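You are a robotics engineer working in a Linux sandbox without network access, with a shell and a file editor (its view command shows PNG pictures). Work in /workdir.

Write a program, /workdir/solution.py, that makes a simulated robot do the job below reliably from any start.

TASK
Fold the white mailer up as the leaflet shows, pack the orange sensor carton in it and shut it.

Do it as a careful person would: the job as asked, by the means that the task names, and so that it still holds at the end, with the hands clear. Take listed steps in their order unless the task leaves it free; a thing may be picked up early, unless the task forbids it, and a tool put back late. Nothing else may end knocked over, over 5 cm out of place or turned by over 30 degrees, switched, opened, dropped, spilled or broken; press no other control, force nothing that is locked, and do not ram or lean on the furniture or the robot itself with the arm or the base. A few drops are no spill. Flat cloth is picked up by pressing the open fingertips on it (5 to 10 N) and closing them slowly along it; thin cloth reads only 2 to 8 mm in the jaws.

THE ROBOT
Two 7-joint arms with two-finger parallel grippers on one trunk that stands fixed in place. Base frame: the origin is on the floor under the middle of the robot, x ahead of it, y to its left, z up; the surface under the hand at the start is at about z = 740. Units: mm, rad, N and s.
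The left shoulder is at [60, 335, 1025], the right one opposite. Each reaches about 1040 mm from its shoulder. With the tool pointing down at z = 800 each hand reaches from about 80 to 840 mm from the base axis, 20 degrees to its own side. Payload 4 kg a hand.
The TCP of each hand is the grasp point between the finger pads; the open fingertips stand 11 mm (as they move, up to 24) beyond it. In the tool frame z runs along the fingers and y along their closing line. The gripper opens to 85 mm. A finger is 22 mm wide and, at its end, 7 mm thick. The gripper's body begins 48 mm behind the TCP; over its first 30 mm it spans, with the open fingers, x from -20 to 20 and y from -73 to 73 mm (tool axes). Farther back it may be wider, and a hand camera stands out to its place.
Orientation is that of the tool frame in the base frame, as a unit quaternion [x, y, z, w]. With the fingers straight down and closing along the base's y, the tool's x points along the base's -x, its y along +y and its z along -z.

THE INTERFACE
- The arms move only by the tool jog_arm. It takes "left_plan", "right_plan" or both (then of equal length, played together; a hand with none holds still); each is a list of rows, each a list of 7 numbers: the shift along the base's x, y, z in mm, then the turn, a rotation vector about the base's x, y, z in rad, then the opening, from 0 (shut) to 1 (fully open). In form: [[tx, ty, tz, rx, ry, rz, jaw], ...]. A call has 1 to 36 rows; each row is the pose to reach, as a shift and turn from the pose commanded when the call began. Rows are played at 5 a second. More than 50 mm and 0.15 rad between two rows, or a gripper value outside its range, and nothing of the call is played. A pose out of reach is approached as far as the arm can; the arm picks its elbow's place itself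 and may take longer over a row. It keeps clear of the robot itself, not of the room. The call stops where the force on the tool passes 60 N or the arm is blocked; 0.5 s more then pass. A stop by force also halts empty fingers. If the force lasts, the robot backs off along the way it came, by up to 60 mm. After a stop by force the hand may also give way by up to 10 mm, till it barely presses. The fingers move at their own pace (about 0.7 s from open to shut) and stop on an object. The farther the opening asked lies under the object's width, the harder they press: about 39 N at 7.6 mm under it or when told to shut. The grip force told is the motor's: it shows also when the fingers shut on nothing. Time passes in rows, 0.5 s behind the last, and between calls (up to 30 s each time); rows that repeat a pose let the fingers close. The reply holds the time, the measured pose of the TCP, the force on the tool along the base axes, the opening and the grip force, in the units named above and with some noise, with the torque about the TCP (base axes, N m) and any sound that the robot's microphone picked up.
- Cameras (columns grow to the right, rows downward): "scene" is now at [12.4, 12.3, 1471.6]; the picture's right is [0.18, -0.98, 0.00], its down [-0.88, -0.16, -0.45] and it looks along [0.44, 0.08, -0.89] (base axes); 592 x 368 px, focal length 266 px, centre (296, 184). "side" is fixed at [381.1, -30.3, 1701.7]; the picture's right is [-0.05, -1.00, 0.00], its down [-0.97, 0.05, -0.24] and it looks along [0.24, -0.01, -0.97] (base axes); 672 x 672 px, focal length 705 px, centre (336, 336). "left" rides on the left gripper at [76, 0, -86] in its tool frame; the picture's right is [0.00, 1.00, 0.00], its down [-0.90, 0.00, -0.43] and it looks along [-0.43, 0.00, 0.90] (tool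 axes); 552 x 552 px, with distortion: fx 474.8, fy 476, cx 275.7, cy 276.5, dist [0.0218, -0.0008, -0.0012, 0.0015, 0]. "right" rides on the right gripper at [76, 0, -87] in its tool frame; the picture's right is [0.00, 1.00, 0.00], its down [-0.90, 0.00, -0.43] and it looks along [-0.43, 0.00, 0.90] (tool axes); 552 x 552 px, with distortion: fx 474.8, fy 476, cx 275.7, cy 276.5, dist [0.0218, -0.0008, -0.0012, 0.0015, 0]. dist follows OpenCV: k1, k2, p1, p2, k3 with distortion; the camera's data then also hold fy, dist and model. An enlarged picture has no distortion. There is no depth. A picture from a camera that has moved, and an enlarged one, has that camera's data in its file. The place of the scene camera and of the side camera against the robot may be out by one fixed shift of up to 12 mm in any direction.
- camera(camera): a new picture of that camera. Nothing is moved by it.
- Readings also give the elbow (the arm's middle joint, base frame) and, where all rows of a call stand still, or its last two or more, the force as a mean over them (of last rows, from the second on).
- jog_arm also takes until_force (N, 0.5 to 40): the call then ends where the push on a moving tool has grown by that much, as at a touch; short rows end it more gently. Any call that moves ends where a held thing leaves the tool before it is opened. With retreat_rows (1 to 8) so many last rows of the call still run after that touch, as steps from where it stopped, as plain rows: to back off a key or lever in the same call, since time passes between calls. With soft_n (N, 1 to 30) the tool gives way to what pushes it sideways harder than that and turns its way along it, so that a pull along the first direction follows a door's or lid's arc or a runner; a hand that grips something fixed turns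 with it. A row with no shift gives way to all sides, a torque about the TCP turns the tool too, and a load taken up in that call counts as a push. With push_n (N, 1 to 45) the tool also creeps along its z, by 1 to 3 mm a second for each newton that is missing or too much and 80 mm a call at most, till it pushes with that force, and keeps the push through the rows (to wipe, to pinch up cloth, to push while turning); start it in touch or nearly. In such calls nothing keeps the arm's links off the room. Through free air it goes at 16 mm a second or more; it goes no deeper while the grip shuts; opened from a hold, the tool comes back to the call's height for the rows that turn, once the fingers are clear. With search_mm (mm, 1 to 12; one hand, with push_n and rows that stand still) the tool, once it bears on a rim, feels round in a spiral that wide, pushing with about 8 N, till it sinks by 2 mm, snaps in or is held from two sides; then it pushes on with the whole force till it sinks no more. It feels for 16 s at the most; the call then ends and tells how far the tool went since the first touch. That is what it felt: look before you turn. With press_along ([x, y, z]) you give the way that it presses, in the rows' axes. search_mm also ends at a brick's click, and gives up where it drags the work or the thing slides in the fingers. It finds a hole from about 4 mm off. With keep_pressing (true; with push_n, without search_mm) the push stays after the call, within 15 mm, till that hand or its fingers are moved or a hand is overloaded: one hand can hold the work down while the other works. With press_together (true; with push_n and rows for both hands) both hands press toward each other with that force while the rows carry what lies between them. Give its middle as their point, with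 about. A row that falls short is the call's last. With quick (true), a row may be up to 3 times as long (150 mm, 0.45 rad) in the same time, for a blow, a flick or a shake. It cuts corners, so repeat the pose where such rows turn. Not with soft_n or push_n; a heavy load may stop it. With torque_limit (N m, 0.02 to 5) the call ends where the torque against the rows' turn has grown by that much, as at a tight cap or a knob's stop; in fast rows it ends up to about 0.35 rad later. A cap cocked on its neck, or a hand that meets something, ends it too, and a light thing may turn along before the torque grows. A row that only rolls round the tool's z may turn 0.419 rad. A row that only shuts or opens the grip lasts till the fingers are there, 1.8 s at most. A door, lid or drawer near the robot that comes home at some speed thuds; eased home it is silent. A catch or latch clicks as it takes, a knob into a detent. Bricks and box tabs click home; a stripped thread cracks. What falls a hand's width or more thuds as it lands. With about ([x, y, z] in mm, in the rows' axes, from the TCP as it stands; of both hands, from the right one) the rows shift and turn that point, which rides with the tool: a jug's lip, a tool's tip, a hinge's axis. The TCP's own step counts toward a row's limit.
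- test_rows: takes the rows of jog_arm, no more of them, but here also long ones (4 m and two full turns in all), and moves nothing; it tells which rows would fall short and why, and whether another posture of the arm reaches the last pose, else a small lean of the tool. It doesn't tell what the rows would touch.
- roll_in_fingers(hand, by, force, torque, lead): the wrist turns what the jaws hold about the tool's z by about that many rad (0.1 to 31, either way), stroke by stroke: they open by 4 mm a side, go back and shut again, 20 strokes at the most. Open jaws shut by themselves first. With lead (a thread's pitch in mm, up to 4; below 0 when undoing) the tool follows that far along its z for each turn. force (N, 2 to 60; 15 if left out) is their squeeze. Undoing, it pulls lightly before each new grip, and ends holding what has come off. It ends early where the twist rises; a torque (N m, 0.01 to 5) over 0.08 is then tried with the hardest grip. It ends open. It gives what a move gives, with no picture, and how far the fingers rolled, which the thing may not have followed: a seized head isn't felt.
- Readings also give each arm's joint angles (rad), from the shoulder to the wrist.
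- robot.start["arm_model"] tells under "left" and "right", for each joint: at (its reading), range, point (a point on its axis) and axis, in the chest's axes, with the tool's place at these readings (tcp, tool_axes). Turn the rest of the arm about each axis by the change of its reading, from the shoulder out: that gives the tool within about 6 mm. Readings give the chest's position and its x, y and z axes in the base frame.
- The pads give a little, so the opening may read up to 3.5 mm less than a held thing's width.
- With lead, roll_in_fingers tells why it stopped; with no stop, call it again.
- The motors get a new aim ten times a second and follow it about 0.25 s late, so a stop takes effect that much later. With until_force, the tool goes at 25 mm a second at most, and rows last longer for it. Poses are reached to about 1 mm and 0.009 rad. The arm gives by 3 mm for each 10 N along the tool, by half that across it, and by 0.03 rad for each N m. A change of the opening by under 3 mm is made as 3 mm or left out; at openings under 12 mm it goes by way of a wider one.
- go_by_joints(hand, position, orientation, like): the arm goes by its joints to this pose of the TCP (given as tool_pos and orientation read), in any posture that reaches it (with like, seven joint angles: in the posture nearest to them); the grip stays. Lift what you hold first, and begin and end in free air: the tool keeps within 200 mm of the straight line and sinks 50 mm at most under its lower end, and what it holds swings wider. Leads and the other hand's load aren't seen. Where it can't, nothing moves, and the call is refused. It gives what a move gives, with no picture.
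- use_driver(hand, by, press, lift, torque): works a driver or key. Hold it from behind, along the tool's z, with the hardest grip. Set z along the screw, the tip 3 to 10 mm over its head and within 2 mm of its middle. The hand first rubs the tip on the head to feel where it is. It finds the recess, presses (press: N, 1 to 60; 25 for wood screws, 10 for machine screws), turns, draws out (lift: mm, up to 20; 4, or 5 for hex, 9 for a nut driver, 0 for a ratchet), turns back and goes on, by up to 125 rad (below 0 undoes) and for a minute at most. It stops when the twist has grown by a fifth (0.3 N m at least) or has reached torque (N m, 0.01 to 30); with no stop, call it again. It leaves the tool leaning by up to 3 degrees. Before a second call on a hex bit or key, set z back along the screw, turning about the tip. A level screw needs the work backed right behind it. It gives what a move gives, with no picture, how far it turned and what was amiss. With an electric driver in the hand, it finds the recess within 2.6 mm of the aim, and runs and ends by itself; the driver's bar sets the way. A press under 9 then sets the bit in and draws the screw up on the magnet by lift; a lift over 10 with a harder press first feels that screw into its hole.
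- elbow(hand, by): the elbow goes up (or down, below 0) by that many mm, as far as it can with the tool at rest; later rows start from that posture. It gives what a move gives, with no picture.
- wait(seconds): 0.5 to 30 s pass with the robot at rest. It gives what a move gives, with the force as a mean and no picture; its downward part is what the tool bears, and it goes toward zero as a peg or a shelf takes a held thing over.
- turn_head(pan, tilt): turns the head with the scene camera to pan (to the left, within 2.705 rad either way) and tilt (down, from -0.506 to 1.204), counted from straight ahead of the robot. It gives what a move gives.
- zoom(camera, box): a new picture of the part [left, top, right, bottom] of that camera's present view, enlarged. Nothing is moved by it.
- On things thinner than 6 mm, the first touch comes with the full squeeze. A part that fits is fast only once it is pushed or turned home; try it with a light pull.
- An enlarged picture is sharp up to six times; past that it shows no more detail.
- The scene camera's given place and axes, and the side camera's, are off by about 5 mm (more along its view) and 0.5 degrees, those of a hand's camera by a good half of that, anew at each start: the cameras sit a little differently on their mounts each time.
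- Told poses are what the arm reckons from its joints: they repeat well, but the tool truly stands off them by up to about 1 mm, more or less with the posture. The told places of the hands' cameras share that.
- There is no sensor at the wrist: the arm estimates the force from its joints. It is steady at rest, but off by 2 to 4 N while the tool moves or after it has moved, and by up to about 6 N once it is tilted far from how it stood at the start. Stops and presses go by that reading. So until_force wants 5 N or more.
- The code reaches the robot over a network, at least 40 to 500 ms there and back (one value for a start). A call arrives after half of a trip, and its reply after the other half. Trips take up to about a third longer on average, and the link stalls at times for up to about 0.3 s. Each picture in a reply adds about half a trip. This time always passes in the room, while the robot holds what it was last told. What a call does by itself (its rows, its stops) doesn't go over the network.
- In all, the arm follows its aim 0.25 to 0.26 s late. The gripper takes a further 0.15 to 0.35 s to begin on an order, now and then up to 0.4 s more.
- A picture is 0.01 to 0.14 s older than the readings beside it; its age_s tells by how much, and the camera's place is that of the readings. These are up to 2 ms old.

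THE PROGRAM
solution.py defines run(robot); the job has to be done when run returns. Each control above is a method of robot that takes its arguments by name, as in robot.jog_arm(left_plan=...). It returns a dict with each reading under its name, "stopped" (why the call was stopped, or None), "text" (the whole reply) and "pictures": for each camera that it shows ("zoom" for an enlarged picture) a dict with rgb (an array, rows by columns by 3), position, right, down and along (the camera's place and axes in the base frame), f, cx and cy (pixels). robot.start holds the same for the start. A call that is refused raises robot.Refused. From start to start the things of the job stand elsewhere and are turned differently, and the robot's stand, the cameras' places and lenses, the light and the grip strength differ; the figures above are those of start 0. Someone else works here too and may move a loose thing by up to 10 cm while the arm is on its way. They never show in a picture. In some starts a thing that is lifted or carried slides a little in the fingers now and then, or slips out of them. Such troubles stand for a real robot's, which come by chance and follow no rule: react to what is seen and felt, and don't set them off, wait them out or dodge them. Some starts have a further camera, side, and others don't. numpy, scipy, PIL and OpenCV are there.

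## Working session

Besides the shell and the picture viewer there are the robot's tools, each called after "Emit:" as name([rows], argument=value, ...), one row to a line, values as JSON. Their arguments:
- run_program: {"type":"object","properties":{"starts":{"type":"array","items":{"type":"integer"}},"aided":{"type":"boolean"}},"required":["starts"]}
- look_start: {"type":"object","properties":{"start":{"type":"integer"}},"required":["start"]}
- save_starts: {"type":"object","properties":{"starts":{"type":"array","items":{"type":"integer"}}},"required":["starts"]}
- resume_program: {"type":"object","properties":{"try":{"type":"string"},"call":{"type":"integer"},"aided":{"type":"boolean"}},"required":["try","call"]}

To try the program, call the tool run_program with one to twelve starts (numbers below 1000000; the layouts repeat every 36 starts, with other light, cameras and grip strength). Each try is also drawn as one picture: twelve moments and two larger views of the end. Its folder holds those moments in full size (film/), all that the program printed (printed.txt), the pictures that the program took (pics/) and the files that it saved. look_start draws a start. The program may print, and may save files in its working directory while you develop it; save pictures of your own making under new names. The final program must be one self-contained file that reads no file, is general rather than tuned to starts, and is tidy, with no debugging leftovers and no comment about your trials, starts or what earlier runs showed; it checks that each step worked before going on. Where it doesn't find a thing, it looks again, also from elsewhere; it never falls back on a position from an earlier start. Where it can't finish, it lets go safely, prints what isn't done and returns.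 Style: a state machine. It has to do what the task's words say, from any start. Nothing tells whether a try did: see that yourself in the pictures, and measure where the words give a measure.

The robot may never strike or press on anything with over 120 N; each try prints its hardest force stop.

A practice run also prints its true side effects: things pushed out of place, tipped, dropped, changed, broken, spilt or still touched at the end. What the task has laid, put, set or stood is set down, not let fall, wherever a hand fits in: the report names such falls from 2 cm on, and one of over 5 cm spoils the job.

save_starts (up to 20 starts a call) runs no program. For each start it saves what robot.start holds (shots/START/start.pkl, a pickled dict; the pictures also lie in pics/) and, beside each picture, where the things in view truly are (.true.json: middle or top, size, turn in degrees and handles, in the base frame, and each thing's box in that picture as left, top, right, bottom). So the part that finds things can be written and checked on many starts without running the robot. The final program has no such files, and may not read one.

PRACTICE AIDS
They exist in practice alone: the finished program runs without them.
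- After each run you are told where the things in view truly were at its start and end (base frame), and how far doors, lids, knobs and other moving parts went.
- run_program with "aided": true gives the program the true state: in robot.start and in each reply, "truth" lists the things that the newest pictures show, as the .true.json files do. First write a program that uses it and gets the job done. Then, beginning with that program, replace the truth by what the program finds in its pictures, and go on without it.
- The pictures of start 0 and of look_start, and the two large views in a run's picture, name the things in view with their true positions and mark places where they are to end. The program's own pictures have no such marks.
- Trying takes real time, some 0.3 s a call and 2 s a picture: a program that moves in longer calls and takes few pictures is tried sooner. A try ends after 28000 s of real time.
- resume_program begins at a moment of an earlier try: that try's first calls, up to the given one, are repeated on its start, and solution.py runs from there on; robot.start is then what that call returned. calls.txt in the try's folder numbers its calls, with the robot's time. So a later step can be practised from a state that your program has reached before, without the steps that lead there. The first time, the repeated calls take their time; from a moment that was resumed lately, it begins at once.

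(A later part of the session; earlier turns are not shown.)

```bash
cd /workdir && cat src/h_job.py
```

```text
# ---------------------------------------------------------------- the job

class State(Enum):
    WITHDRAW = "take the hands clear"
    SURVEY = "find the mailer and the carton"
    INSPECT = "see how the mailer stands"
    PARK = "put the carton out of the way"
    LIFT = "lift a flap"
    STEER = "slide the mailer into reach"
    SWING = "raise the back wall"
    CREASE = "crease a wall till it stands"
    FOLD_EARS = "fold the ears in"
    RAISE_SIDE = "raise a side wall"
    LOCK_SIDE = "roll a side wall over into its slot"
    PACK = "pack the carton"
    BEND_FLAPS = "bend the wings and the tuck flap"
    SHUT = "shut the lid"


MOST_TRIES = 5
WALL = {-1: "front", 1: "back"}
LID_CHAIN = ["back", "lid", "tuck"]
WINGS = [("wing", s) for s in SIDES]


def ears(side):
    return [(f"{name} ear", side) for name in WALL.values()]


def side_chain(side):
    return [(name, side) for name in ("outer", "ridge", "inner")]


class Job:
    """Each state is a method. The next state is always the first whose result is not to be seen on the mailer."""

    def __init__(self, robot):
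        self.body = Body(robot)
        self.eyes = Eyes(self.body)
        self.mailer = self.carton = self.planner = self.stations = self.first_flap = self.from_busy = None
        self.holder = self.carrier = self.unsure = None
        self.hands_out, self.cramped, self.packed, self.lid_home = True, False, False, False
        self.tries = Counter()

    def pending(self):
        """The states that remain, each with the part that it is about."""
        if self.hands_out:
            yield State.WITHDRAW, ()
        if self.stations is None:
            yield State.SURVEY, ()
            return
        if self.unsure is not None:
            yield State.INSPECT, ()
        mailer = self.mailer
        if self.lid_home and mailer["lid"] > 85:
            return
        if self.open_sides() and self.planner.parked_room(self.carton, self.from_busy) < 5:
            yield State.PARK, ()
        ears_in = [ear for side in SIDES for ear in ears(side) if mailer[ear] > 65]
        slack_walls = [wall for wall in (1, -1)
                       if not ears_in and mailer[WALL[wall]] < (81 if self.tries[State.CREASE, (wall,)] else 86)]
        station = 0 if slack_walls else 1
        if mailer.frame.offset(self.stations[station]) > (8 if self.cramped else 30):
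            if not self.grips():
                yield State.LIFT, (self.first_flap,)
            yield State.STEER, (station,)
        if mailer["front"] < 25:
            yield State.LIFT, ("front",)
        if mailer["back"] < 50:
            if sum(mailer[name] for name in LID_CHAIN) < 30:
                yield State.LIFT, ("tuck",)
            yield State.SWING, ()
        yield from ((State.CREASE, (wall,)) for wall in slack_walls)
        flat_sides = [side for side in self.open_sides() if mailer["outer", side] < 30]
        yield from ((State.FOLD_EARS, (side,)) for side in flat_sides if not set(ears(side)) <= set(ears_in))
        yield from ((State.RAISE_SIDE, (side,)) for side in flat_sides)
        yield from ((State.LOCK_SIDE, (side,)) for side in self.open_sides())
        if not self.packed:
            yield State.PACK, ()
        if min(mailer[wing] for wing in WINGS) < 80 or mailer["tuck"] < 35:
            yield State.BEND_FLAPS, ()
        yield State.SHUT, ()

    def enter(self, state, part):
        if state not in (State.WITHDRAW, State.INSPECT):
            self.hands_out, self.unsure = True, {}
        getattr(self, state.name.lower())(*part)
        if state in (State.WITHDRAW, State.INSPECT):
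            del self.tries[state, part]

    # ------------------------------------------------------------ means

    def open_sides(self):
        """The sides whose wall doesn't stand, or whose tab has not been heard to click home."""
        return [side for earlier, side in enumerate((RIGHT, LEFT))
                if self.mailer["outer", side] < 75 or self.body.clicks <= earlier]

    def grips(self):
        """The flaps that stand up far enough to steer the mailer by."""
        names = ["front", "tuck"] if self.mailer["back"] < 5 else ["front"]
        return [name for name in names if self.mailer[name] > 33]

    def room(self, carrying=False):
        """A function that tells how far balls are from the things on the table."""
        if self.planner is None:
            return lambda balls: over_table(balls) - 150
        cloud = self.mailer.cloud()
        things = np.c_[cloud, np.full(len(cloud), CARTON[0] / 2 if carrying else 0)]
        if carrying:
            things = np.r_[things[cloud[:, 2] > TABLE_Z + 10], [(0, 0, 0, 0)]]
        elif not self.packed:
            things = np.r_[things, carton_balls(self.carton)]
        return lambda balls: min(ball_gap(balls, things), self.planner.table.room(balls) - 35 * carrying,
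                                 over_table(balls))

    def travel(self, side, pose):
        self.body.travel({side: pose}, self.room(carrying=self.carrier == side))

    def expect(self, bends):
        """Notes hinges that are about to be bent, so that they are measured afterwards."""
        self.unsure = {name: self.mailer[name] for name in bends} | self.unsure
        self.mailer = self.mailer.bent(bends)

    def look(self, *hinges):
        self.mailer = self.eyes.glance(self.mailer, hinges)

    def poses(self, stance, *keys):
        return [stance.pose(self.mailer.frame, *key) for key in keys]

    def move(self, stance, *keys, step=30):
        self.body.go(stance.side, self.poses(stance, *keys), step)

    def creep(self, stance, *keys, step=8):
        """Moves through the keys, and lets arm and fingers come to rest at each."""
        for key in keys:
            self.move(stance, key, key, step=step)

    def approach(self, stance, *key):
        self.travel(stance.side, stance.pose(self.mailer.frame, *(key or stance.keys[0])))

    def check_grip(self, side, thickness, what, slack=3.5):
        if not -2 < self.body.width(side) - thickness < slack:
            raise Setback(f"the fingers don't have {what}")

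    def choose(self, workers, holders):
        _, worker, holder = self.planner.pair(self.mailer.frame, workers, holders)
        if worker is None:
            raise OutOfReach("the hands can't get at the mailer")
        return worker, holder

    def hold_down(self, holder, force):
        self.approach(holder)
        self.look()
        self.holder = holder.side
        self.move(holder, (12,), (2,), step=25)
        self.body.bear_down(holder.side, force)
        self.look()

    def hold_front_wall(self, holder, depth):
        self.approach(holder)
        self.look()
        self.holder = holder.side
        self.move(holder, (70, 30), (depth, 30), (depth, 12), (depth,), (depth,), step=20)
        self.check_grip(holder.side, CARD, "the front wall")
        self.body.bear_down(holder.side, 22)
        self.look()

    def gripping(self, side):
        return self.carrier == side or (self.body.holds(side) and self.body.width(side) < 30)

    def let_go(self, side):
        """Eases off, opens if something is between the fingers, and backs out along them."""
        body = self.body
        body.settle(side)
        way = [raised(body.aim[side], 7)]
        if self.gripping(side):
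            way += [way[0]._replace(jaw=min(body.width(side) + 25, FULL_OPENING))] * 3
        way += [raised(way[-1], 10)]
        self.carrier = None if self.carrier == side else self.carrier
        with suppress(OutOfReach):  # as far back as the arm goes
            body.go(side, way + [way[-1]._replace(at=way[-1].at - way[-1].axes[:, 2] * 80)])

    def pick_carton(self, side, camera):
        before = self.carton
        for rise in (70, 230):
            self.travel(side, grasp_pose(before, camera, rise, 70))
            if carton := self.eyes.carton(self.mailer, before, side):
                break
        self.carton = carton or before
        if rise > 70 or carton.frame.offset(before.frame) > 30:
            raise Setback("the carton is no longer where it was")
        self.body.go(side, [grasp_pose(self.carton, camera, rise, 70) for rise in (25, 0)], 20)
        self.body.go(side, [grasp_pose(self.carton, camera, 0)] * 2)
        self.check_grip(side, self.carton.size[1], "the carton")
        self.carrier = side
        self.body.go(side, [grasp_pose(self.carton, camera, 15)])
        self.check_grip(side, self.carton.size[1], "the carton")

    def put_carton(self, side, camera, place, floor=0):
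        """Sets the carried carton down from just above its place."""
        width = place.size[1]
        self.check_grip(side, width, "the carton any more")
        self.body.go(side, [grasp_pose(place, camera, floor + 7)], 12)
        self.body.go(side, [grasp_pose(place, camera, floor)], 4)
        self.check_grip(side, width, "the carton any more")
        self.body.go(side, [grasp_pose(place, camera, rise, width + 8) for rise in (floor, floor, floor + 57)], 15)
        self.carton, self.carrier = place, None

    def drag_up(self, name, lifter):
        """Breaks a flat flap's crease: the fingers push against its edge and take it up by friction."""
        flap, body = FLAPS[name], self.body
        self.approach(lifter)
        self.move(lifter, (flap.length + 5, 0, 8))
        self.move(lifter, (flap.length + 4, 0), step=5)
        idle, depth = body.read(lifter.side, "ft_force"), 7
        self.expect({name: 45})
        for angle in (0, 0, 0, 4, 7):
            self.move(lifter, (flap.length - depth, angle), step=5)
            push = (body.read(lifter.side, "ft_force") - idle) @ self.mailer.frame.turn @ flap.out
            depth = min(depth + np.clip((0.94 * flap.push - push) * 0.6, 0, 5), 22)
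        arc = [(flap.length - depth * np.interp(angle, (30, 60, 90), (1, 0.8, 0.6)), angle) for angle in range(10, 91, 5)]
        self.move(lifter, *arc, step=6)
        self.move(lifter, (flap.length + 15, 90), step=8)

    def fold_ear(self, wall, side):
        folder, ear = ear_folder(wall, side), (f"{WALL[wall]} ear", side)
        self.approach(folder, 150, 96, 12, 30)
        self.move(folder, (150, 96, 12), (114, 96), (114, 80), step=20)
        self.expect({ear: 90, WALL[wall]: self.mailer[WALL[wall]]})
        self.move(folder, (114, 50), (111, 35), (102, 27, 35, 1), (94, 25, 38, 3), (85, 27, 36, 4), step=8)
        self.move(folder, (78, 29, 30, 4), (70, 31, 24, 4), (62, 33, 21, 4), step=6)
        self.move(folder, (57, 42, 11, 4), *[(57, 48, 4, 4)] * 2, step=6)
        self.move(folder, (57, 40, 13, 4), (60, 33, 20, 4), (72, 27, 27, 4), (90, 26), (150, 26), step=8)

    def pinch_wing(self, side):
        """Sweeps a wing round and pinches it flat against the lid, which the hand then holds."""
        folder = wing_folder(side)
        self.approach(folder)
        self.move(folder, (106, 75), step=20)
        self.expect({("wing", side): 103, "lid": 0})
        self.move(folder, (106, 50), (102, 36), (92, 29), (77, 26), step=8)
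        self.move(folder, (66, 27, 27), (54, 33, 21), step=6)
        self.move(folder, (49, 42, 11), (49, 48, 4), (49, 48, 4), step=6)
        self.check_grip(side, 2 * CARD + 1, "the wing and the lid")

    def free_wing(self, side):
        self.move(wing_folder(side), (49, 40, 15), (52, 33, 23), (64, 27, 30), (82, 26, 34), (150, 26, 34), step=12)

    # ------------------------------------------------------------ states

    def withdraw(self):
        body = self.body
        if self.carrier is not None:
            body.settle(self.carrier)
            aim = body.aim[self.carrier]
            body.go(self.carrier, [raised(aim, TABLE_Z + 30 - aim.at[2])], 8, until_force=8)
        for side in sorted(SIDES, key=lambda s: s == self.holder):
            if self.planner and (self.gripping(side) or self.room()(hand_balls(body.pose(side))) < 12):
                self.let_go(side)
        self.holder = None
        body.travel({side: rest_pose(side) for side in SIDES}, self.room())
        self.hands_out = False

    def survey(self):
        body, eyes = self.body, self.eyes
        self.planner = None
        self.mailer, self.carton = eyes.things()
        self.planner = Planner(body.arms, Table(eyes.view(eyes.TABLE), self.mailer, self.carton))
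        side, poses = self.planner.viewpoints(self.mailer)
        hand_views = []
        for pose in poses:
            self.travel(side, pose)
            hand_views.append(eyes.hand_view(side))
        self.withdraw()
        self.mailer = eyes.calibrate(self.mailer, hand_views)
        self.carton = eyes.carton(self.mailer, self.carton) or self.carton
        self.planner = planner = Planner(body.arms, Table(eyes.view(eyes.TABLE), self.mailer, self.carton))
        first = planner.wall_station()
        second = planner.side_station(first)
        self.first_flap = planner.first_flap(self.mailer, first)
        self.from_busy = planner.busy_area(self.mailer, self.first_flap, first, second)
        self.stations = first, second

    def inspect(self):
        self.mailer = self.eyes.mailer(self.mailer, self.unsure)
        if not self.packed and (carton := self.eyes.carton(self.mailer, self.carton)):
            inside = np.abs(self.mailer.frame.from_base(carton.frame.origin)[:2]) < (40, 30)
            self.carton, self.packed = carton, inside.all() and not self.open_sides()
        self.unsure = None

    def park(self):
        place = self.planner.parking(self.carton, self.from_busy)
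        _, side, camera = self.planner.grasp([self.carton, place])
        self.pick_carton(side, camera)
        self.travel(side, grasp_pose(place, camera, 15))
        self.put_carton(side, camera, place)

    def lift(self, name):
        worker, holder = self.choose(*lift_stances(name))
        self.hold_down(holder, 35)
        self.drag_up(name, worker)

    def steer(self, station):
        carton = None if self.packed else self.carton
        steering = self.planner.steering(self.mailer, self.grips(), self.stations[station], carton)
        if steering is None:
            raise Setback("no hand can steer the mailer")
        name, pincher, frames = steering
        length, bend, foot = FLAPS[name].length, self.mailer[name], 19

        def astride(angle, z, spare=0):
            """The fingers at the flap's foot and at its edge, when it stands at this angle."""
            return (length + foot) / 2 * cosd(angle), z, (length - foot) * abs(cosd(angle)) + PINCH + spare

        angles, low = np.arange(bend, 85, 13), foot * sind(bend) + 1.5
        self.approach(pincher, *astride(bend, low + 70, 26))
        self.look()
        self.expect({name: max(bend, 47)})
        self.move(pincher, astride(bend, low, 26), step=20)
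        self.creep(pincher, *[astride(angle, low) for angle in angles], (0, low), (0, low))
        self.check_grip(pincher.side, CARD, "the flap", 7)
        high = self.body.pose(pincher.side).at[2] - pincher.pose(frames[0], 0, 0).at[2] + 1
        self.move(pincher, (0, high))
        self.body.go(pincher.side, [pincher.pose(frame, 0, high) for frame in frames[1:]], 20)
        self.mailer, self.cramped = self.mailer.moved(frames[-1]), False
        self.creep(pincher, *[astride(angle, high) for angle in angles[::-1]], astride(bend, high, 26))
        self.move(pincher, astride(bend, high + 70, 26))

    def swing(self):
        swinger, holder = self.choose(*swing_stances())
        self.hold_down(holder, 30)
        start = max(self.mailer["back"], 0)
        self.approach(swinger, start, 70, 85, 18)
        self.move(swinger, (start, 70, 40, 18), (start, 70, 18, 18), (start, 20, 18, -8), (start, 10, 18, -2),
                  (start,), (start,), step=10)
        self.check_grip(swinger.side, CARD, "the tuck flap")
        self.expect({"back": 78, "lid": 9, "tuck": -3, "front": self.mailer["front"]})
        with suppress(OutOfReach):  # creasing makes up for a swing that ends early
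            self.move(swinger, *[(angle,) for angle in range(5, 156, 5) if angle > start], step=14)
        self.body.wait(6)
        _, y, z = self.mailer.frame.from_base(self.body.pose(swinger.side).at)
        self.move(swinger, *[(angle,) for angle in range(145, 84, -15) if angle < deg(np.arctan2(z - 42, y - 51.5))])
        self.move(swinger, *[(85, 50)] * 3, (85, 50, 70))

    def crease(self, wall):
        """Card springs back, so a wall is folded far over and held there."""
        def on_wall(angle):
            return 51.5 + 44 * cosd(angle) + 1.5 * sind(angle), 1.5 + 44 * sind(angle) - 1.5 * cosd(angle)

        pusher, holder = self.choose(*push_stances(wall))
        self.hold_down(holder, 30)
        outside = (wall * self.mailer.frame.from_base(self.mailer.cloud())[:, 1]).max() + 40
        high, farthest = pusher.keys[0][1], 159 - wall + 2 * self.tries[State.CREASE, (wall,)]
        start = min(self.mailer[WALL[wall]], 60)
        self.approach(pusher, outside, high)
        self.move(pusher, (outside, min(on_wall(start)[1], 34)))
        self.expect({name: self.mailer[name] for name in ["front"] + LID_CHAIN})
        self.expect({WALL[wall]: 91} | {(f"{WALL[wall]} ear", side): -20 for side in SIDES})
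        self.move(pusher, *map(on_wall, np.linspace(start, 135, 8)), step=10)
        self.move(pusher, *map(on_wall, (145, 152, 157, farthest)), step=3)
        self.body.wait(11)
        self.move(pusher, *map(on_wall, (150, 135, 120, 105, 90)), step=15)
        self.move(pusher, (outside, 45), (outside, high))

    def fold_ears(self, side):
        _, holder = self.choose(*ear_stances(side))
        self.hold_down(holder, 25)
        for wall in WALL:
            if self.mailer[f"{WALL[wall]} ear", side] < 65:
                self.fold_ear(wall, side)

    def raise_side(self, side):
        def on_arc(angle, opening=PINCH, depth=20, out=0):
            return 59.5 * cosd(angle) - 58.5 + out, 1.5 + 59.5 * sind(angle) + depth, opening

        name = ("inner", side)
        self.hold_down(floor_holder(-side), 28)
        if roll(self.mailer, side) < 25:
            self.drag_up(name, lifter(name, side))
        fingers, start = pincher(name, side, -side, vec(0, -12, 0)), max(self.mailer["outer", side], 0)
        self.approach(fingers, *on_arc(start, 78, 85, 27))
        self.move(fingers, on_arc(start, 78, 45, 27), on_arc(start, 78, 9, 27), on_arc(start, 50, 12, 11),
                  on_arc(start, 24, 20, -8), on_arc(start, 10, 20, -3), *[on_arc(start, PINCH, 20, -0.5)] * 2, step=10)
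        self.check_grip(side, CARD, "the side wall")
        self.expect({("outer", side): 46, ("ridge", side): 0, name: 27})
        self.move(fingers, *[on_arc(angle) for angle in range(10, 91, 10) if angle > start], step=8)
        self.body.wait(3)
        self.move(fingers, on_arc(70), on_arc(50), *[on_arc(50, 44, 20, 8)] * 3, on_arc(50, 44, 75, 8))

    def lock_side(self, side):
        presser, roller = ridge_presser(side), wall_roller(side)
        self.hold_front_wall(wall_holder(-side), 32)
        if roll(self.mailer, side) < 60:
            self.approach(presser)
            self.move(presser, (185, 84), (125, 84), (100, 68), (88, 67))
            self.expect(dict(zip(side_chain(side), (52, 55, 27))))
            self.creep(presser, (85, 63), (81, 58), (78, 53), (78, 48))
            self.body.wait(6)
            self.move(presser, (82, 58), (95, 70), (140, 90), (170, 130), step=12)
        high = np.interp(roll(self.mailer, side), (82, 110), (76, 63))
        unlocked = {name: self.mailer[name] for name in side_chain(side)}
        self.approach(roller)
        self.move(roller, (160, 62))
        self.expect(dict(zip(side_chain(side), (90, 92, 87))))
        self.move(roller, (125, high - 2), (100, high + 2), (80, high), (65, high / 2 + 30), (58, 56), (58, 45), step=8)
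        self.creep(roller, (58, 44, 53), (57, 43, 45), (56, 42, 38), (56, 26, 38), (61, 22, 30), (71, 21, 20),
                   (77, 22, 14), (80, 24, 10, 0), (86, 24, 10, 0), (86, 22, 14), (86, 12, 14))
        self.move(roller, (83, 15, 14), (70, 22, 30), (70, 22, 30), (70, 90, 30))
        self.approach(presser, 82, 95)
        self.move(presser, (82, 64))
        self.move(presser, (82, 48), step=4)
        self.move(presser, (82, 110))
        if side in self.open_sides():
            self.expect(unlocked)
            raise Setback("the tab did not click home")
        self.unsure = {("outer", side): unlocked["outer", side]}

    def pack(self):
        nearer = LEFT if self.mailer.frame.from_base(self.carton.frame.origin)[0] < 0 else RIGHT
        room, side, camera = self.planner.grasp([self.carton], [nearer])
        if room < 0:
            _, side, camera = self.planner.grasp([self.carton])
        self.hold_front_wall(wall_holder(-side, 51, 58), 45)
        frame = self.mailer.frame

        def place(x, y):
            return self.carton._replace(frame=Frame(*frame.to_base((side * x, y, 0))[:2], frame.yaw))

        self.pick_carton(side, camera)
        x, y, _ = frame.from_base(self.carton.frame.origin)
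        if side * x < 150:
            self.travel(side, grasp_pose(place(175, min(y, 130)), side, 15))
        self.travel(side, grasp_pose(place(170, -45), side, 15))
        self.check_grip(side, self.carton.size[1], "the carton any more")
        self.expect({"lid": -2, "tuck": -11})
        self.body.go(side, [grasp_pose(place(x, -45), side, 72) for x in (170, 10)])
        self.body.go(side, [grasp_pose(place(10, -1), side, 68)], 12)
        self.put_carton(side, side, place(10, -1), CARD)
        self.body.go(side, [grasp_pose(place(10, -50), side, rise, self.carton.size[1] + 8) for rise in (70, 100)], 15)

    def bend_flaps(self):
        first = min(SIDES, key=lambda side: self.mailer["wing", side] > 40)
        if self.mailer["wing", first] > 40:
            self.hold_front_wall(wall_holder(-first), 32)
            self.pinch_wing(first)
            self.let_go(-first)
            self.pinch_wing(-first)
        else:
            fingers = wing_folder(first)
            self.approach(fingers, 160, 25, 54)
            self.look("lid")
            self.move(fingers, (52, 25, 54), (52, 44, 15), *[(52, 50, PINCH)] * 2, step=15)
            self.check_grip(first, CARD, "the lid")
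            self.pinch_wing(-first)
            self.move(fingers, *[(52, 32, 40)] * 3, (150, 32, 40), step=20)
            self.pinch_wing(first)
        self.holder = first
        self.free_wing(-first)
        bender = tuck_bender(-first)
        self.approach(bender)
        self.expect({"tuck": 52})
        arc = [on_tuck(0, angle, 36)[1:] + (3.5 * cosd(min(angle, 90)), 0) for angle in (0, 15, 30, 45, 60, 75, 90, 108)]
        self.move(bender, (90, 188), arc[0])
        self.move(bender, *arc, step=6)
        self.move(bender, arc[-2], arc[-3], (25, 225), step=15)
        self.free_wing(first)

    def shut(self):
        """The tuck flap is bent well under while the lid comes down, so that it slips in behind the front wall."""
        shutter = lid_shutter(RIGHT)
        self.hold_down(ridge_holder(LEFT), 25)
        start = self.mailer["lid"]
        way = [on_tuck(max(lid, min(start + 3 * i - 5, 58)), tuck, 28)[1:] + (3.5, 0) for i, (lid, tuck) in enumerate(
            [(-5, 20), (3, 55), (6, 70), (12, 85), (25, 98), (40, 112), (50, 122), (58, 126), (65, 124)])]
        self.approach(shutter, way[0][0], 220)
        self.move(shutter, way[0])
        self.expect({"lid": 91, "tuck": 89} | {wing: 103 for wing in WINGS})
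        self.creep(shutter, *way[1:])
        self.creep(shutter, (-40, 68), (-46, 65, 65), (-54, 61, 70), (-56, 56, 70), (-56, 53, 70), step=4)
        self.body.wait(6)
        self.move(shutter, (-56, 64, 70), (-56, 85, 70), *[(-30, 85, 0)] * 3, (-30, 66, 0), step=8)
        self.move(shutter, (-30, 53, 0), step=3)
        self.body.wait(6)
        self.lid_home = fingertips(self.body.pose(shutter.side))[:, 2].max() < TABLE_Z + 59
        self.move(shutter, (-30, 66, 0), step=4)
        self.move(shutter, (-30, 220, 0))
        if not self.lid_home:
            raise Setback("the lid did not go all the way down")


def run(robot):
    job = Job(robot)
    while pending := list(job.pending()):
        state, part = pending[0]
        job.tries[state, part] += 1
        if job.tries[state, part] > MOST_TRIES:
            print("Not done:", "; ".join(dict.fromkeys(state.value for state, _ in pending)))
            return
        try:
            job.enter(state, part)
        except Setback as setback:
            print(f"Setback while trying to {state.value}: {setback}")
            job.cramped |= isinstance(setback, OutOfReach) and not job.packed
    print("The carton is packed and the mailer is shut.")
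```

```bash
cd /workdir && cat src/a_base.py src/b_model.py src/c_arm.py
```

```text
"""Folds the white mailer, packs the orange sensor carton in it and shuts it.

Lengths are in mm, hinge angles and leans in degrees, headings in rad.
The mailer's frame has its origin under the middle of its floor, x along its length and y toward the lid.
A side is -1 (left) or +1 (right); it names a hand, and the side of the mailer where that hand works.
"""
import re
from collections import Counter, namedtuple
from contextlib import suppress
from enum import Enum

import cv2
import numpy as np
from numpy import degrees as deg, radians as rad
from scipy.spatial.transform import Rotation

TABLE_Z = 740.0
CARD = 3.0
CARTON = np.array([100.0, 42.0, 28.0])
FULL_OPENING = 85.3
PINCH = CARD  # the opening of fingers that are told to shut on the card
LEFT, RIGHT = -1, 1
SIDES = (LEFT, RIGHT)
HAND = {LEFT: "left", RIGHT: "right"}
EX, EY, EZ = np.eye(3)


class Setback(Exception):
    """A step did not go as meant; the scene has to be looked at again."""


class OutOfReach(Setback):
    """An arm fell short of a pose."""


# ---------------------------------------------------------------- geometry

def vec(*values):
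    return np.array(values, float)


def unit(v):
    v = np.asarray(v, float)
    return v / np.linalg.norm(v, axis=-1, keepdims=True)


def sind(angle):
    return np.sin(rad(angle))


def cosd(angle):
    return np.cos(rad(angle))


def wrap(angle):
    return (angle + np.pi) % (2 * np.pi) - np.pi


def rot(vector):
    return cv2.Rodrigues(np.asarray(vector, float))[0]


def rotvec(matrix):
    return Rotation.from_matrix(matrix).as_rotvec()


def heading(angle):
    return vec(np.cos(angle), np.sin(angle), 0)


def axes(z, x):
    """Tool axes with the fingers along z and the camera on the side of x."""
    z = unit(z)
    x = unit(x - z * (x @ z))
    return np.stack([x, np.cross(z, x), z], 1)


def tip_length(opening):
    """How far the fingertips stand beyond the TCP at this opening."""
    return np.sqrt(57.5 ** 2 - (37 - (FULL_OPENING - opening) / 2) ** 2) - 33


Pose = namedtuple("Pose", "at axes jaw")


class Frame:
    """A place and heading on the table."""

    def __init__(self, x, y, yaw):
        self.place = vec(x, y, yaw)
        self.origin = vec(x, y, TABLE_Z)
        self.yaw = yaw
        self.turn = rot(EZ * yaw)

    def to_base(self, points):
        return np.asarray(points, float) @ self.turn.T + self.origin

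    def from_base(self, points):
        return (points - self.origin) @ self.turn

    def tool(self, tip, along, camera, opening=0, pad=None, jaw=None):
        """The pose that has the fingertips' middle at tip, or the inner edge of the fingertip that lies toward pad.

        jaw is the opening to ask for, where that is not the one that the fingers will have.
        """
        local = axes(along, camera)
        across = 0 if pad is None else np.sign(local[:, 1] @ pad) * opening / 2
        at = self.to_base(np.asarray(tip, float) - local @ vec(0, across, tip_length(opening)))
        if jaw is None:
            jaw = 0 if opening == PINCH else opening
        return Pose(at, self.turn @ local, jaw)

    def offset(self, other):
        """How far the mailer's rim moves from this frame to the other, at the most."""
        return np.linalg.norm(self.origin - other.origin) + 150 * abs(wrap(self.yaw - other.yaw))


# ---------------------------------------------------------------- the mailer

Panel = namedtuple("Panel", "parent hinge axis outline")


def cut_blank():
    """The panels of the flat blank, each after the one that it hangs on."""
    panels = {}

    def add(name, parent, hinge, axis, outline):
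        outline = np.array(outline, float)
        if cv2.contourArea(outline.astype(np.float32), True) < 0:
            outline = outline[::-1]
        panels[name] = Panel(parent, vec(*hinge, CARD / 2), vec(*axis, 0), outline)

    def rect(x0, x1, y0, y1):
        return [(x0, y0), (x1, y0), (x1, y1), (x0, y1)]

    def arc(x, y, radius, start, end):
        return [(x + radius * cosd(a), y + radius * sind(a)) for a in np.linspace(start, end, 6)]

    add("floor", None, (0, 0), (1, 0), rect(-88.3, 88.3, -51.5, 51.5))
    add("front", "floor", (0, -51.5), (-1, 0),
        [(85.8, -106.7), (85.8, -51.5), (-85.8, -51.5), (-85.8, -106.7)] + arc(0, -106.7, 11, 180, 0))
    add("back", "floor", (0, 51.5), (1, 0), rect(-85.8, 85.8, 51.5, 106.5))
    add("lid", "back", (0, 106.5), (1, 0), rect(-77.7, 77.7, 106.5, 206.1))
    add("tuck", "lid", (0, 206.1), (1, 0),
        [(-72.3, 206.1), (72.3, 206.1)] + arc(50.3, 233, 22, 0, 90) + arc(-50.3, 233, 22, 90, 180))
    ear = np.array([(85.8, 54.7), (129.5, 54.7), (132.6, 58), (132.6, 88.7), (108, 103), (85.8, 104.7)])
    inner = [(150.1, -49), (203.8, -46), (203.8, -9), (206.8, -8), (206.8, 8), (203.8, 9), (203.8, 46), (150.1, 49)]
    wing = [(77.7, 109.5), (85, 110.5), (100, 120), (112, 135), (123.3, 151.5), (123.3, 183.5), (77.7, 199.5)]
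    for s in SIDES:
        for name, parent, x, outline in (
                ("front ear", "front", 85, ear * (1, -1)),
                ("back ear", "back", 85, ear),
                ("outer", "floor", 88.3, rect(88.3, 143.2, -53, 53)),
                ("ridge", ("outer", s), 143.2, rect(143.2, 150.1, -50, 50)),
                ("inner", ("ridge", s), 150.1, inner),
                ("wing", "lid", 77, wing)):
            add((name, s), parent, (s * x, 0), (0, -s), np.array(outline) * (s, 1))
    return panels


PANELS = cut_blank()
HINGES = list(PANELS)[1:]
BEND_RANGES = {"front": (0, 120), "back": (0, 120), "lid": (-16, 92), "tuck": (-20, 112), "front ear": (-40, 128),
               "back ear": (-40, 128), "outer": (0, 92), "inner": (0, 184), "wing": (-4, 128)}
CHART_ORIGIN, CHART_SCALE = vec(-215, -115), 2


def chart_panels():
    """A picture of the flat blank that holds each panel's number, and -1 beside it."""
    chart = np.full((380 * CHART_SCALE, 430 * CHART_SCALE), -1, np.int16)
    for number, panel in enumerate(PANELS.values()):
        corners = ((panel.outline - CHART_ORIGIN) * CHART_SCALE - 0.5) * 16
        cv2.fillPoly(chart, [np.int32(corners)], number, shift=4)
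    return chart


CHART = chart_panels()


def panel_at(flat):
    cell = np.clip((flat[..., :2] - CHART_ORIGIN) * CHART_SCALE, 0, vec(*CHART.shape[::-1]) - 1).astype(int)
    return CHART[cell[..., 1], cell[..., 0]]


def sample_rims(step=6.0):
    """Points along all outlines: their panel's number, place, outward direction, and whether the card is cut there."""
    rims = []
    for number, panel in enumerate(PANELS.values()):
        for a, b in zip(panel.outline, np.roll(panel.outline, -1, 0)):
            count = int(round(np.linalg.norm(b - a) / step))
            along = unit(b - a)
            rims += [(number, *(a + (b - a) * (i + 0.5) / count), 0, along[1], -along[0], 0) for i in range(count)]
    rims = np.array(rims)
    places, outward = rims[:, 1:4], rims[:, 4:]
    return rims[:, 0].astype(int), places, outward, panel_at(places + outward) < 0


RIM_PANEL, RIM_PLACE, RIM_OUTWARD, RIM_CUT = sample_rims()
SHEET = vec(*[(x, y, CARD / 2) for x in range(-203, 204, 14) for y in range(-102, 255, 14)])
SHEET = np.r_[SHEET[panel_at(SHEET) >= 0], RIM_PLACE[::2] - RIM_OUTWARD[::2]]


class Mailer:
    """Where the mailer lies and how far each of its hinges is bent."""

    def __init__(self, frame, bends=None):
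        self.frame = frame
        self.bends = {name: 0.0 for name in PANELS} | (bends or {})
        placed = {None: (frame.turn, frame.origin)}
        for name, panel in PANELS.items():
            turn, shift = placed[panel.parent]
            bend = rot(panel.axis * rad(self.bends[name]))
            placed[name] = (turn @ bend, shift + turn @ (panel.hinge - bend @ panel.hinge))
        self.turns = np.array([placed[name][0] for name in PANELS])
        self.shifts = np.array([placed[name][1] for name in PANELS])

    def __getitem__(self, name):
        return self.bends[name]

    def bent(self, bends):
        return Mailer(self.frame, self.bends | bends)

    def moved(self, frame):
        return Mailer(frame, self.bends)

    def place(self, panel, flat):
        """Where points of the flat blank are now; panel holds their panels' numbers."""
        return np.einsum("...ij,...j->...i", self.turns[panel], flat) + self.shifts[panel]

    def cloud(self):
        """Points all over the card."""
        return self.place(panel_at(SHEET), SHEET)

    def faces(self):
        """The outlines of both faces of every panel."""
        return [self.place(number, np.c_[panel.outline, np.full(len(panel.outline), z)])
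                for number, panel in enumerate(PANELS.values()) for z in (0, CARD)]

    def first_hit(self, eye, rays):
        """For each ray, the multiple of it at which it meets the mailer, or infinity."""
        start = np.einsum("pij,pi->pj", self.turns, eye - self.shifts)[:, None]
        along = np.einsum("pij,ni->pnj", self.turns, rays)
        hits = []
        for z in (0, CARD):
            reach = (z - start[..., 2]) / (along[..., 2] + 1e-9)
            on_panel = panel_at(start + along * reach[..., None]) == np.arange(len(PANELS))[:, None]
            hits.append(np.where(on_panel, reach, np.inf).min(0))
        return np.minimum(*hits)




def roll(mailer, side):
    """How far a side's inner wall is turned against its outer wall."""
    return mailer["ridge", side] + mailer["inner", side]
# ---------------------------------------------------------------- the arms

FINGER_BALLS = [7, 8, 9, 12, 13, 14]


def hand_balls(pose):
    """Balls (x, y, z, radius) that cover a hand with its camera and wrist."""
    half, tip = pose.jaw / 2, tip_length(pose.jaw)
    balls = [(0, 0, -85, 42), (0, 0, -125, 44), (0, 0, -165, 46), (0, 0, -205, 50),
             (81, 0, -100, 33), (55, 0, -100, 26), (-40, 0, -102, 30)]
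    for s in SIDES:
        balls += [(0, s * (half + 4), tip - 8, 12), (0, s * (half + 6), tip - 26, 14),
                  (0, s * (half * 0.8 + 22), tip - 48, 18), (0, s * 50, -58, 26), (60, s * 24, -155, 31)]
    balls = np.array(balls, float)
    return np.c_[balls[:, :3] @ pose.axes.T + pose.at, balls[:, 3]]


def ball_gap(a, b):
    return (np.linalg.norm(a[:, None, :3] - b[:, :3], axis=2) - a[:, None, 3] - b[:, 3]).min()


def fingertips(pose):
    return pose.at + vec(*[(0, s * (pose.jaw / 2 + 4), tip_length(pose.jaw)) for s in SIDES]) @ pose.axes.T


def over_table(balls):
    return (balls[:, 2] - balls[:, 3]).min() - TABLE_Z


class Arm:
    """The kinematics of one arm."""

    def __init__(self, model, chest, chest_axes):
        self.zero = np.array(model["at"])
        self.limits = np.array(model["range"])
        self.points = np.array(model["point"]) @ chest_axes + chest
        self.joint_axes = unit(model["axis"]) @ chest_axes
        self.tcp = np.array(model["tcp"]) @ chest_axes + chest
        tool_axes = np.array(model["tool_axes"]) @ chest_axes
        self.tool_axes = axes(tool_axes[2], tool_axes[0])
        self.span = np.linalg.norm(np.diff(self.points[1::2], axis=0), axis=1).sum()
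        self.hand_length = np.linalg.norm(self.tcp - self.points[5])

    def forward(self, joints):
        """The tool's place and axes, and a point and the axis of each joint."""
        turn, shift = np.eye(3), np.zeros(3)
        points, joint_axes = np.empty((2, 7, 3))
        for i, angle in enumerate(joints - self.zero):
            points[i], joint_axes[i] = turn @ self.points[i] + shift, turn @ self.joint_axes[i]
            turn = turn @ rot(self.joint_axes[i] * angle)
            shift = points[i] - turn @ self.points[i]
        return turn @ self.tcp + shift, turn @ self.tool_axes, points, joint_axes

    def follow(self, pose, joints):
        """The joints that the arm comes to from these for the pose, or None."""
        if self.slack(pose) < 0:
            return None
        low, high = self.limits.T
        for i in range(40):
            at, tool_axes, points, joint_axes = self.forward(joints)
            error = np.r_[(pose.at - at) / 300, cv2.Rodrigues(pose.axes @ tool_axes.T)[0].ravel()]
            if np.abs(error).max() < 1e-3 and i > 8:
                break
            jacobian = np.r_[np.cross(joint_axes, at - points).T / 300, joint_axes.T]
            inverse = jacobian.T @ np.linalg.inv(jacobian @ jacobian.T + 1e-3 * np.eye(6))
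            off_limits = -0.3 * ((2 * joints - low - high) / (high - low)) ** 7
            step = inverse @ error + (np.eye(7) - inverse @ jacobian) @ off_limits
            joints = np.clip(joints + step * min(1, 0.4 / (np.abs(step).max() + 1e-9)), low, high)
        return joints if np.abs(error).max() < 5e-3 else None

    def reach(self, pose, joints):
        """Like follow, but the wrist may roll the other way round."""
        found = [self.follow(pose, np.r_[joints[:6], roll]) for roll in (joints[6], 0, -1.8, 1.8)]
        return min((q for q in found if q is not None), default=None,
                   key=lambda q: 0.3 * np.abs(q - joints)[:6].sum() - 5 * min(self.margin(q), 0.4))

    def slack(self, pose):
        """How far the wrist is from being too near to the shoulder, or too far from it."""
        distance = np.linalg.norm(pose.at - pose.axes[:, 2] * self.hand_length - self.points[1])
        return min(distance - 0.35 * self.span, self.span - 3 - distance)

    def margin(self, joints):
        return np.minimum(joints - self.limits[:, 0], self.limits[:, 1] - joints).min()

    def balls(self, joints, pose):
        """Balls that cover the arm and its hand."""
        points = self.forward(joints)[2]
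        links = np.r_[np.linspace(points[1], points[3], 12), np.linspace(points[3], points[5], 10)]
        return np.r_[np.c_[links, np.full(len(links), 58)], hand_balls(pose)]


def between(a, b, share):
    return Pose(a.at + (b.at - a.at) * share, rot(rotvec(b.axes @ a.axes.T) * share) @ a.axes, b.jaw)


def raised(pose, by):
    return pose._replace(at=pose.at + EZ * by)


def rest_pose(side):
    return Pose(vec(420, -side * 400, TABLE_Z + 300), axes(-EZ, EX), 30)


class Body:
    """The robot's two hands, moved along ways of poses in the base frame."""

    def __init__(self, robot):
        self.robot, self.reading, self.clicks = robot, robot.start, 0
        chest = np.array(robot.start["chest position"]), np.array(robot.start["chest axes"])
        self.arms = {s: Arm(robot.start["arm_model"][HAND[s]], *chest) for s in SIDES}
        self.aim = {s: self.pose(s) for s in SIDES}

    def call(self, control, **arguments):
        try:
            reply = getattr(self.robot, control)(**arguments)
        except self.robot.Refused as refusal:
            raise Setback(f"{control} was refused: {refusal}")
        if "left_tool_pos" in reply:
            self.reading = reply
        self.clicks += "click" in reply["text"]
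        return reply

    def read(self, side, name):
        return np.array(self.reading[f"{HAND[side]}_{name}"], float)

    def pose(self, side):
        return Pose(self.read(side, "tool_pos"), Rotation.from_quat(self.read(side, "orientation")).as_matrix(),
                    self.width(side))

    def width(self, side):
        return float(self.read(side, "gripper_width"))

    def holds(self, side):
        return self.width(side) > self.aim[side].jaw + 1.5

    def joints(self, side):
        return self.read(side, "joint angles")

    def balls(self, side):
        return self.arms[side].balls(self.joints(side), self.pose(side))

    def settle(self, side):
        """Takes the hand's measured pose as the one that it was last told."""
        self.aim[side] = self.pose(side)._replace(jaw=self.aim[side].jaw)

    def wait(self, seconds):
        self.call("wait", seconds=seconds)

    def go(self, side, way, step=30, **options):
        return self.go_both({side: way}, step, **options)

    def go_both(self, ways, step=30, turn=0.12, **options):
        """Moves the hands through their poses in step; returns whether they got to the end without a touch."""
        rows = self.cut_into_rows(ways, step, turn)
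        while rows:
            batch = []
            for row in rows[:36]:
                if any(np.linalg.norm(rotvec(row[s].axes @ self.aim[s].axes.T)) > 2.9 for s in ways):
                    break
                batch.append(row)
            plans = {HAND[s] + "_plan": [self.plan_row(s, row[s]) for row in batch] for s in ways}
            reply = self.call("jog_arm", **plans, **options)
            if reply["stopped"]:
                rows = rows[self.note_stop(batch, reply["stopped"]):]
                if "as much as was asked" in reply["stopped"]:
                    return False
                if "left the tool" not in reply["stopped"]:
                    raise Setback(reply["stopped"].split(";")[0])
            else:
                self.aim.update(batch[-1])
                rows = rows[len(batch):]
                if "short by" in reply["text"]:
                    for side in ways:
                        self.settle(side)
                    raise OutOfReach("a pose was out of reach")
        return True

    def cut_into_rows(self, ways, step, turn):
        rows, last = [], {s: self.aim[s] for s in ways}
        for i in range(max(map(len, ways.values()))):
            goal = {s: way[min(i, len(way) - 1)] for s, way in ways.items()}
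            count = max(max(np.linalg.norm(goal[s].at - last[s].at) / step,
                            np.linalg.norm(rotvec(goal[s].axes @ last[s].axes.T)) / turn) for s in ways)
            count = max(1, int(np.ceil(count - 1e-6)))
            rows += [{s: between(last[s], goal[s], (k + 1) / count) for s in ways} for k in range(count)]
            last = goal
        return rows

    def plan_row(self, side, pose):
        aim = self.aim[side]
        return np.r_[pose.at - aim.at, rotvec(pose.axes @ aim.axes.T), np.clip(pose.jaw / FULL_OPENING, 0, 1)].tolist()

    def note_stop(self, batch, reason):
        """A stop leaves both hands aiming at where they are; returns how many rows were played in full."""
        row = re.search(r"row (\d+)", reason)
        played = min(int(row.group(1)) if row else len(batch), len(batch)) - 1
        self.aim.update(batch[played])
        for side in SIDES:
            self.settle(side)
        return played

    def bear_down(self, side, force):
        """The hand presses down, and keeps doing so until it is moved again."""
        self.go(side, [self.aim[side]] * 3, push_n=force, keep_pressing=True, press_along=[0, 0, -1])
        self.settle(side)

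    def route(self, side, goal, room):
        """A way to the goal, as low as leaves the hand some room; room tells how much its balls have."""
        arm, start, joints = self.arms[side], self.aim[side], self.joints(side)
        end = arm.reach(goal, joints)
        if end is None:
            raise OutOfReach("a pose is out of reach")
        shares = np.arange(1, 9) / 8
        turns = [arm.forward(joints + (end - joints) * share)[1] for share in shares[:-1]] + [goal.axes]
        wanted = min(25, room(hand_balls(start)), room(hand_balls(goal))) - 3
        top, best = max(start.at[2], goal.at[2]), (-np.inf, None)
        for height in (None, top, top + 50, top + 100, top + 160):
            a, b = (pose if height is None else raised(pose, height - pose.at[2]) for pose in (start, goal))
            way = [Pose(a.at + (b.at - a.at) * share, turn, goal.jaw) for share, turn in zip(shares, turns)]
            way = [a] * (a is not start) + way + [goal] * (b is not goal)
            checks = [between(p, q, share) for p, q in zip([start] + way, way) for share in (0.33, 0.67, 1)]
            least = min(room(hand_balls(pose)) if arm.slack(pose) > 0 else -999 for pose in checks)
            if least >= wanted:
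                return way
            best = max(best, (least, way), key=lambda entry: entry[0])
        return best[1]

    def travel(self, goals, room):
        """Takes hands through free air to their goals."""
        ways = {}
        for side, goal in goals.items():
            self.settle(side)
            other = self.balls(-side)
            way = self.route(side, goal, lambda balls: min(room(balls), ball_gap(balls, other)))
            ways[side] = way
        self.go_both(ways, step=48, turn=0.145)
        for side in goals:
            self.settle(side)
```

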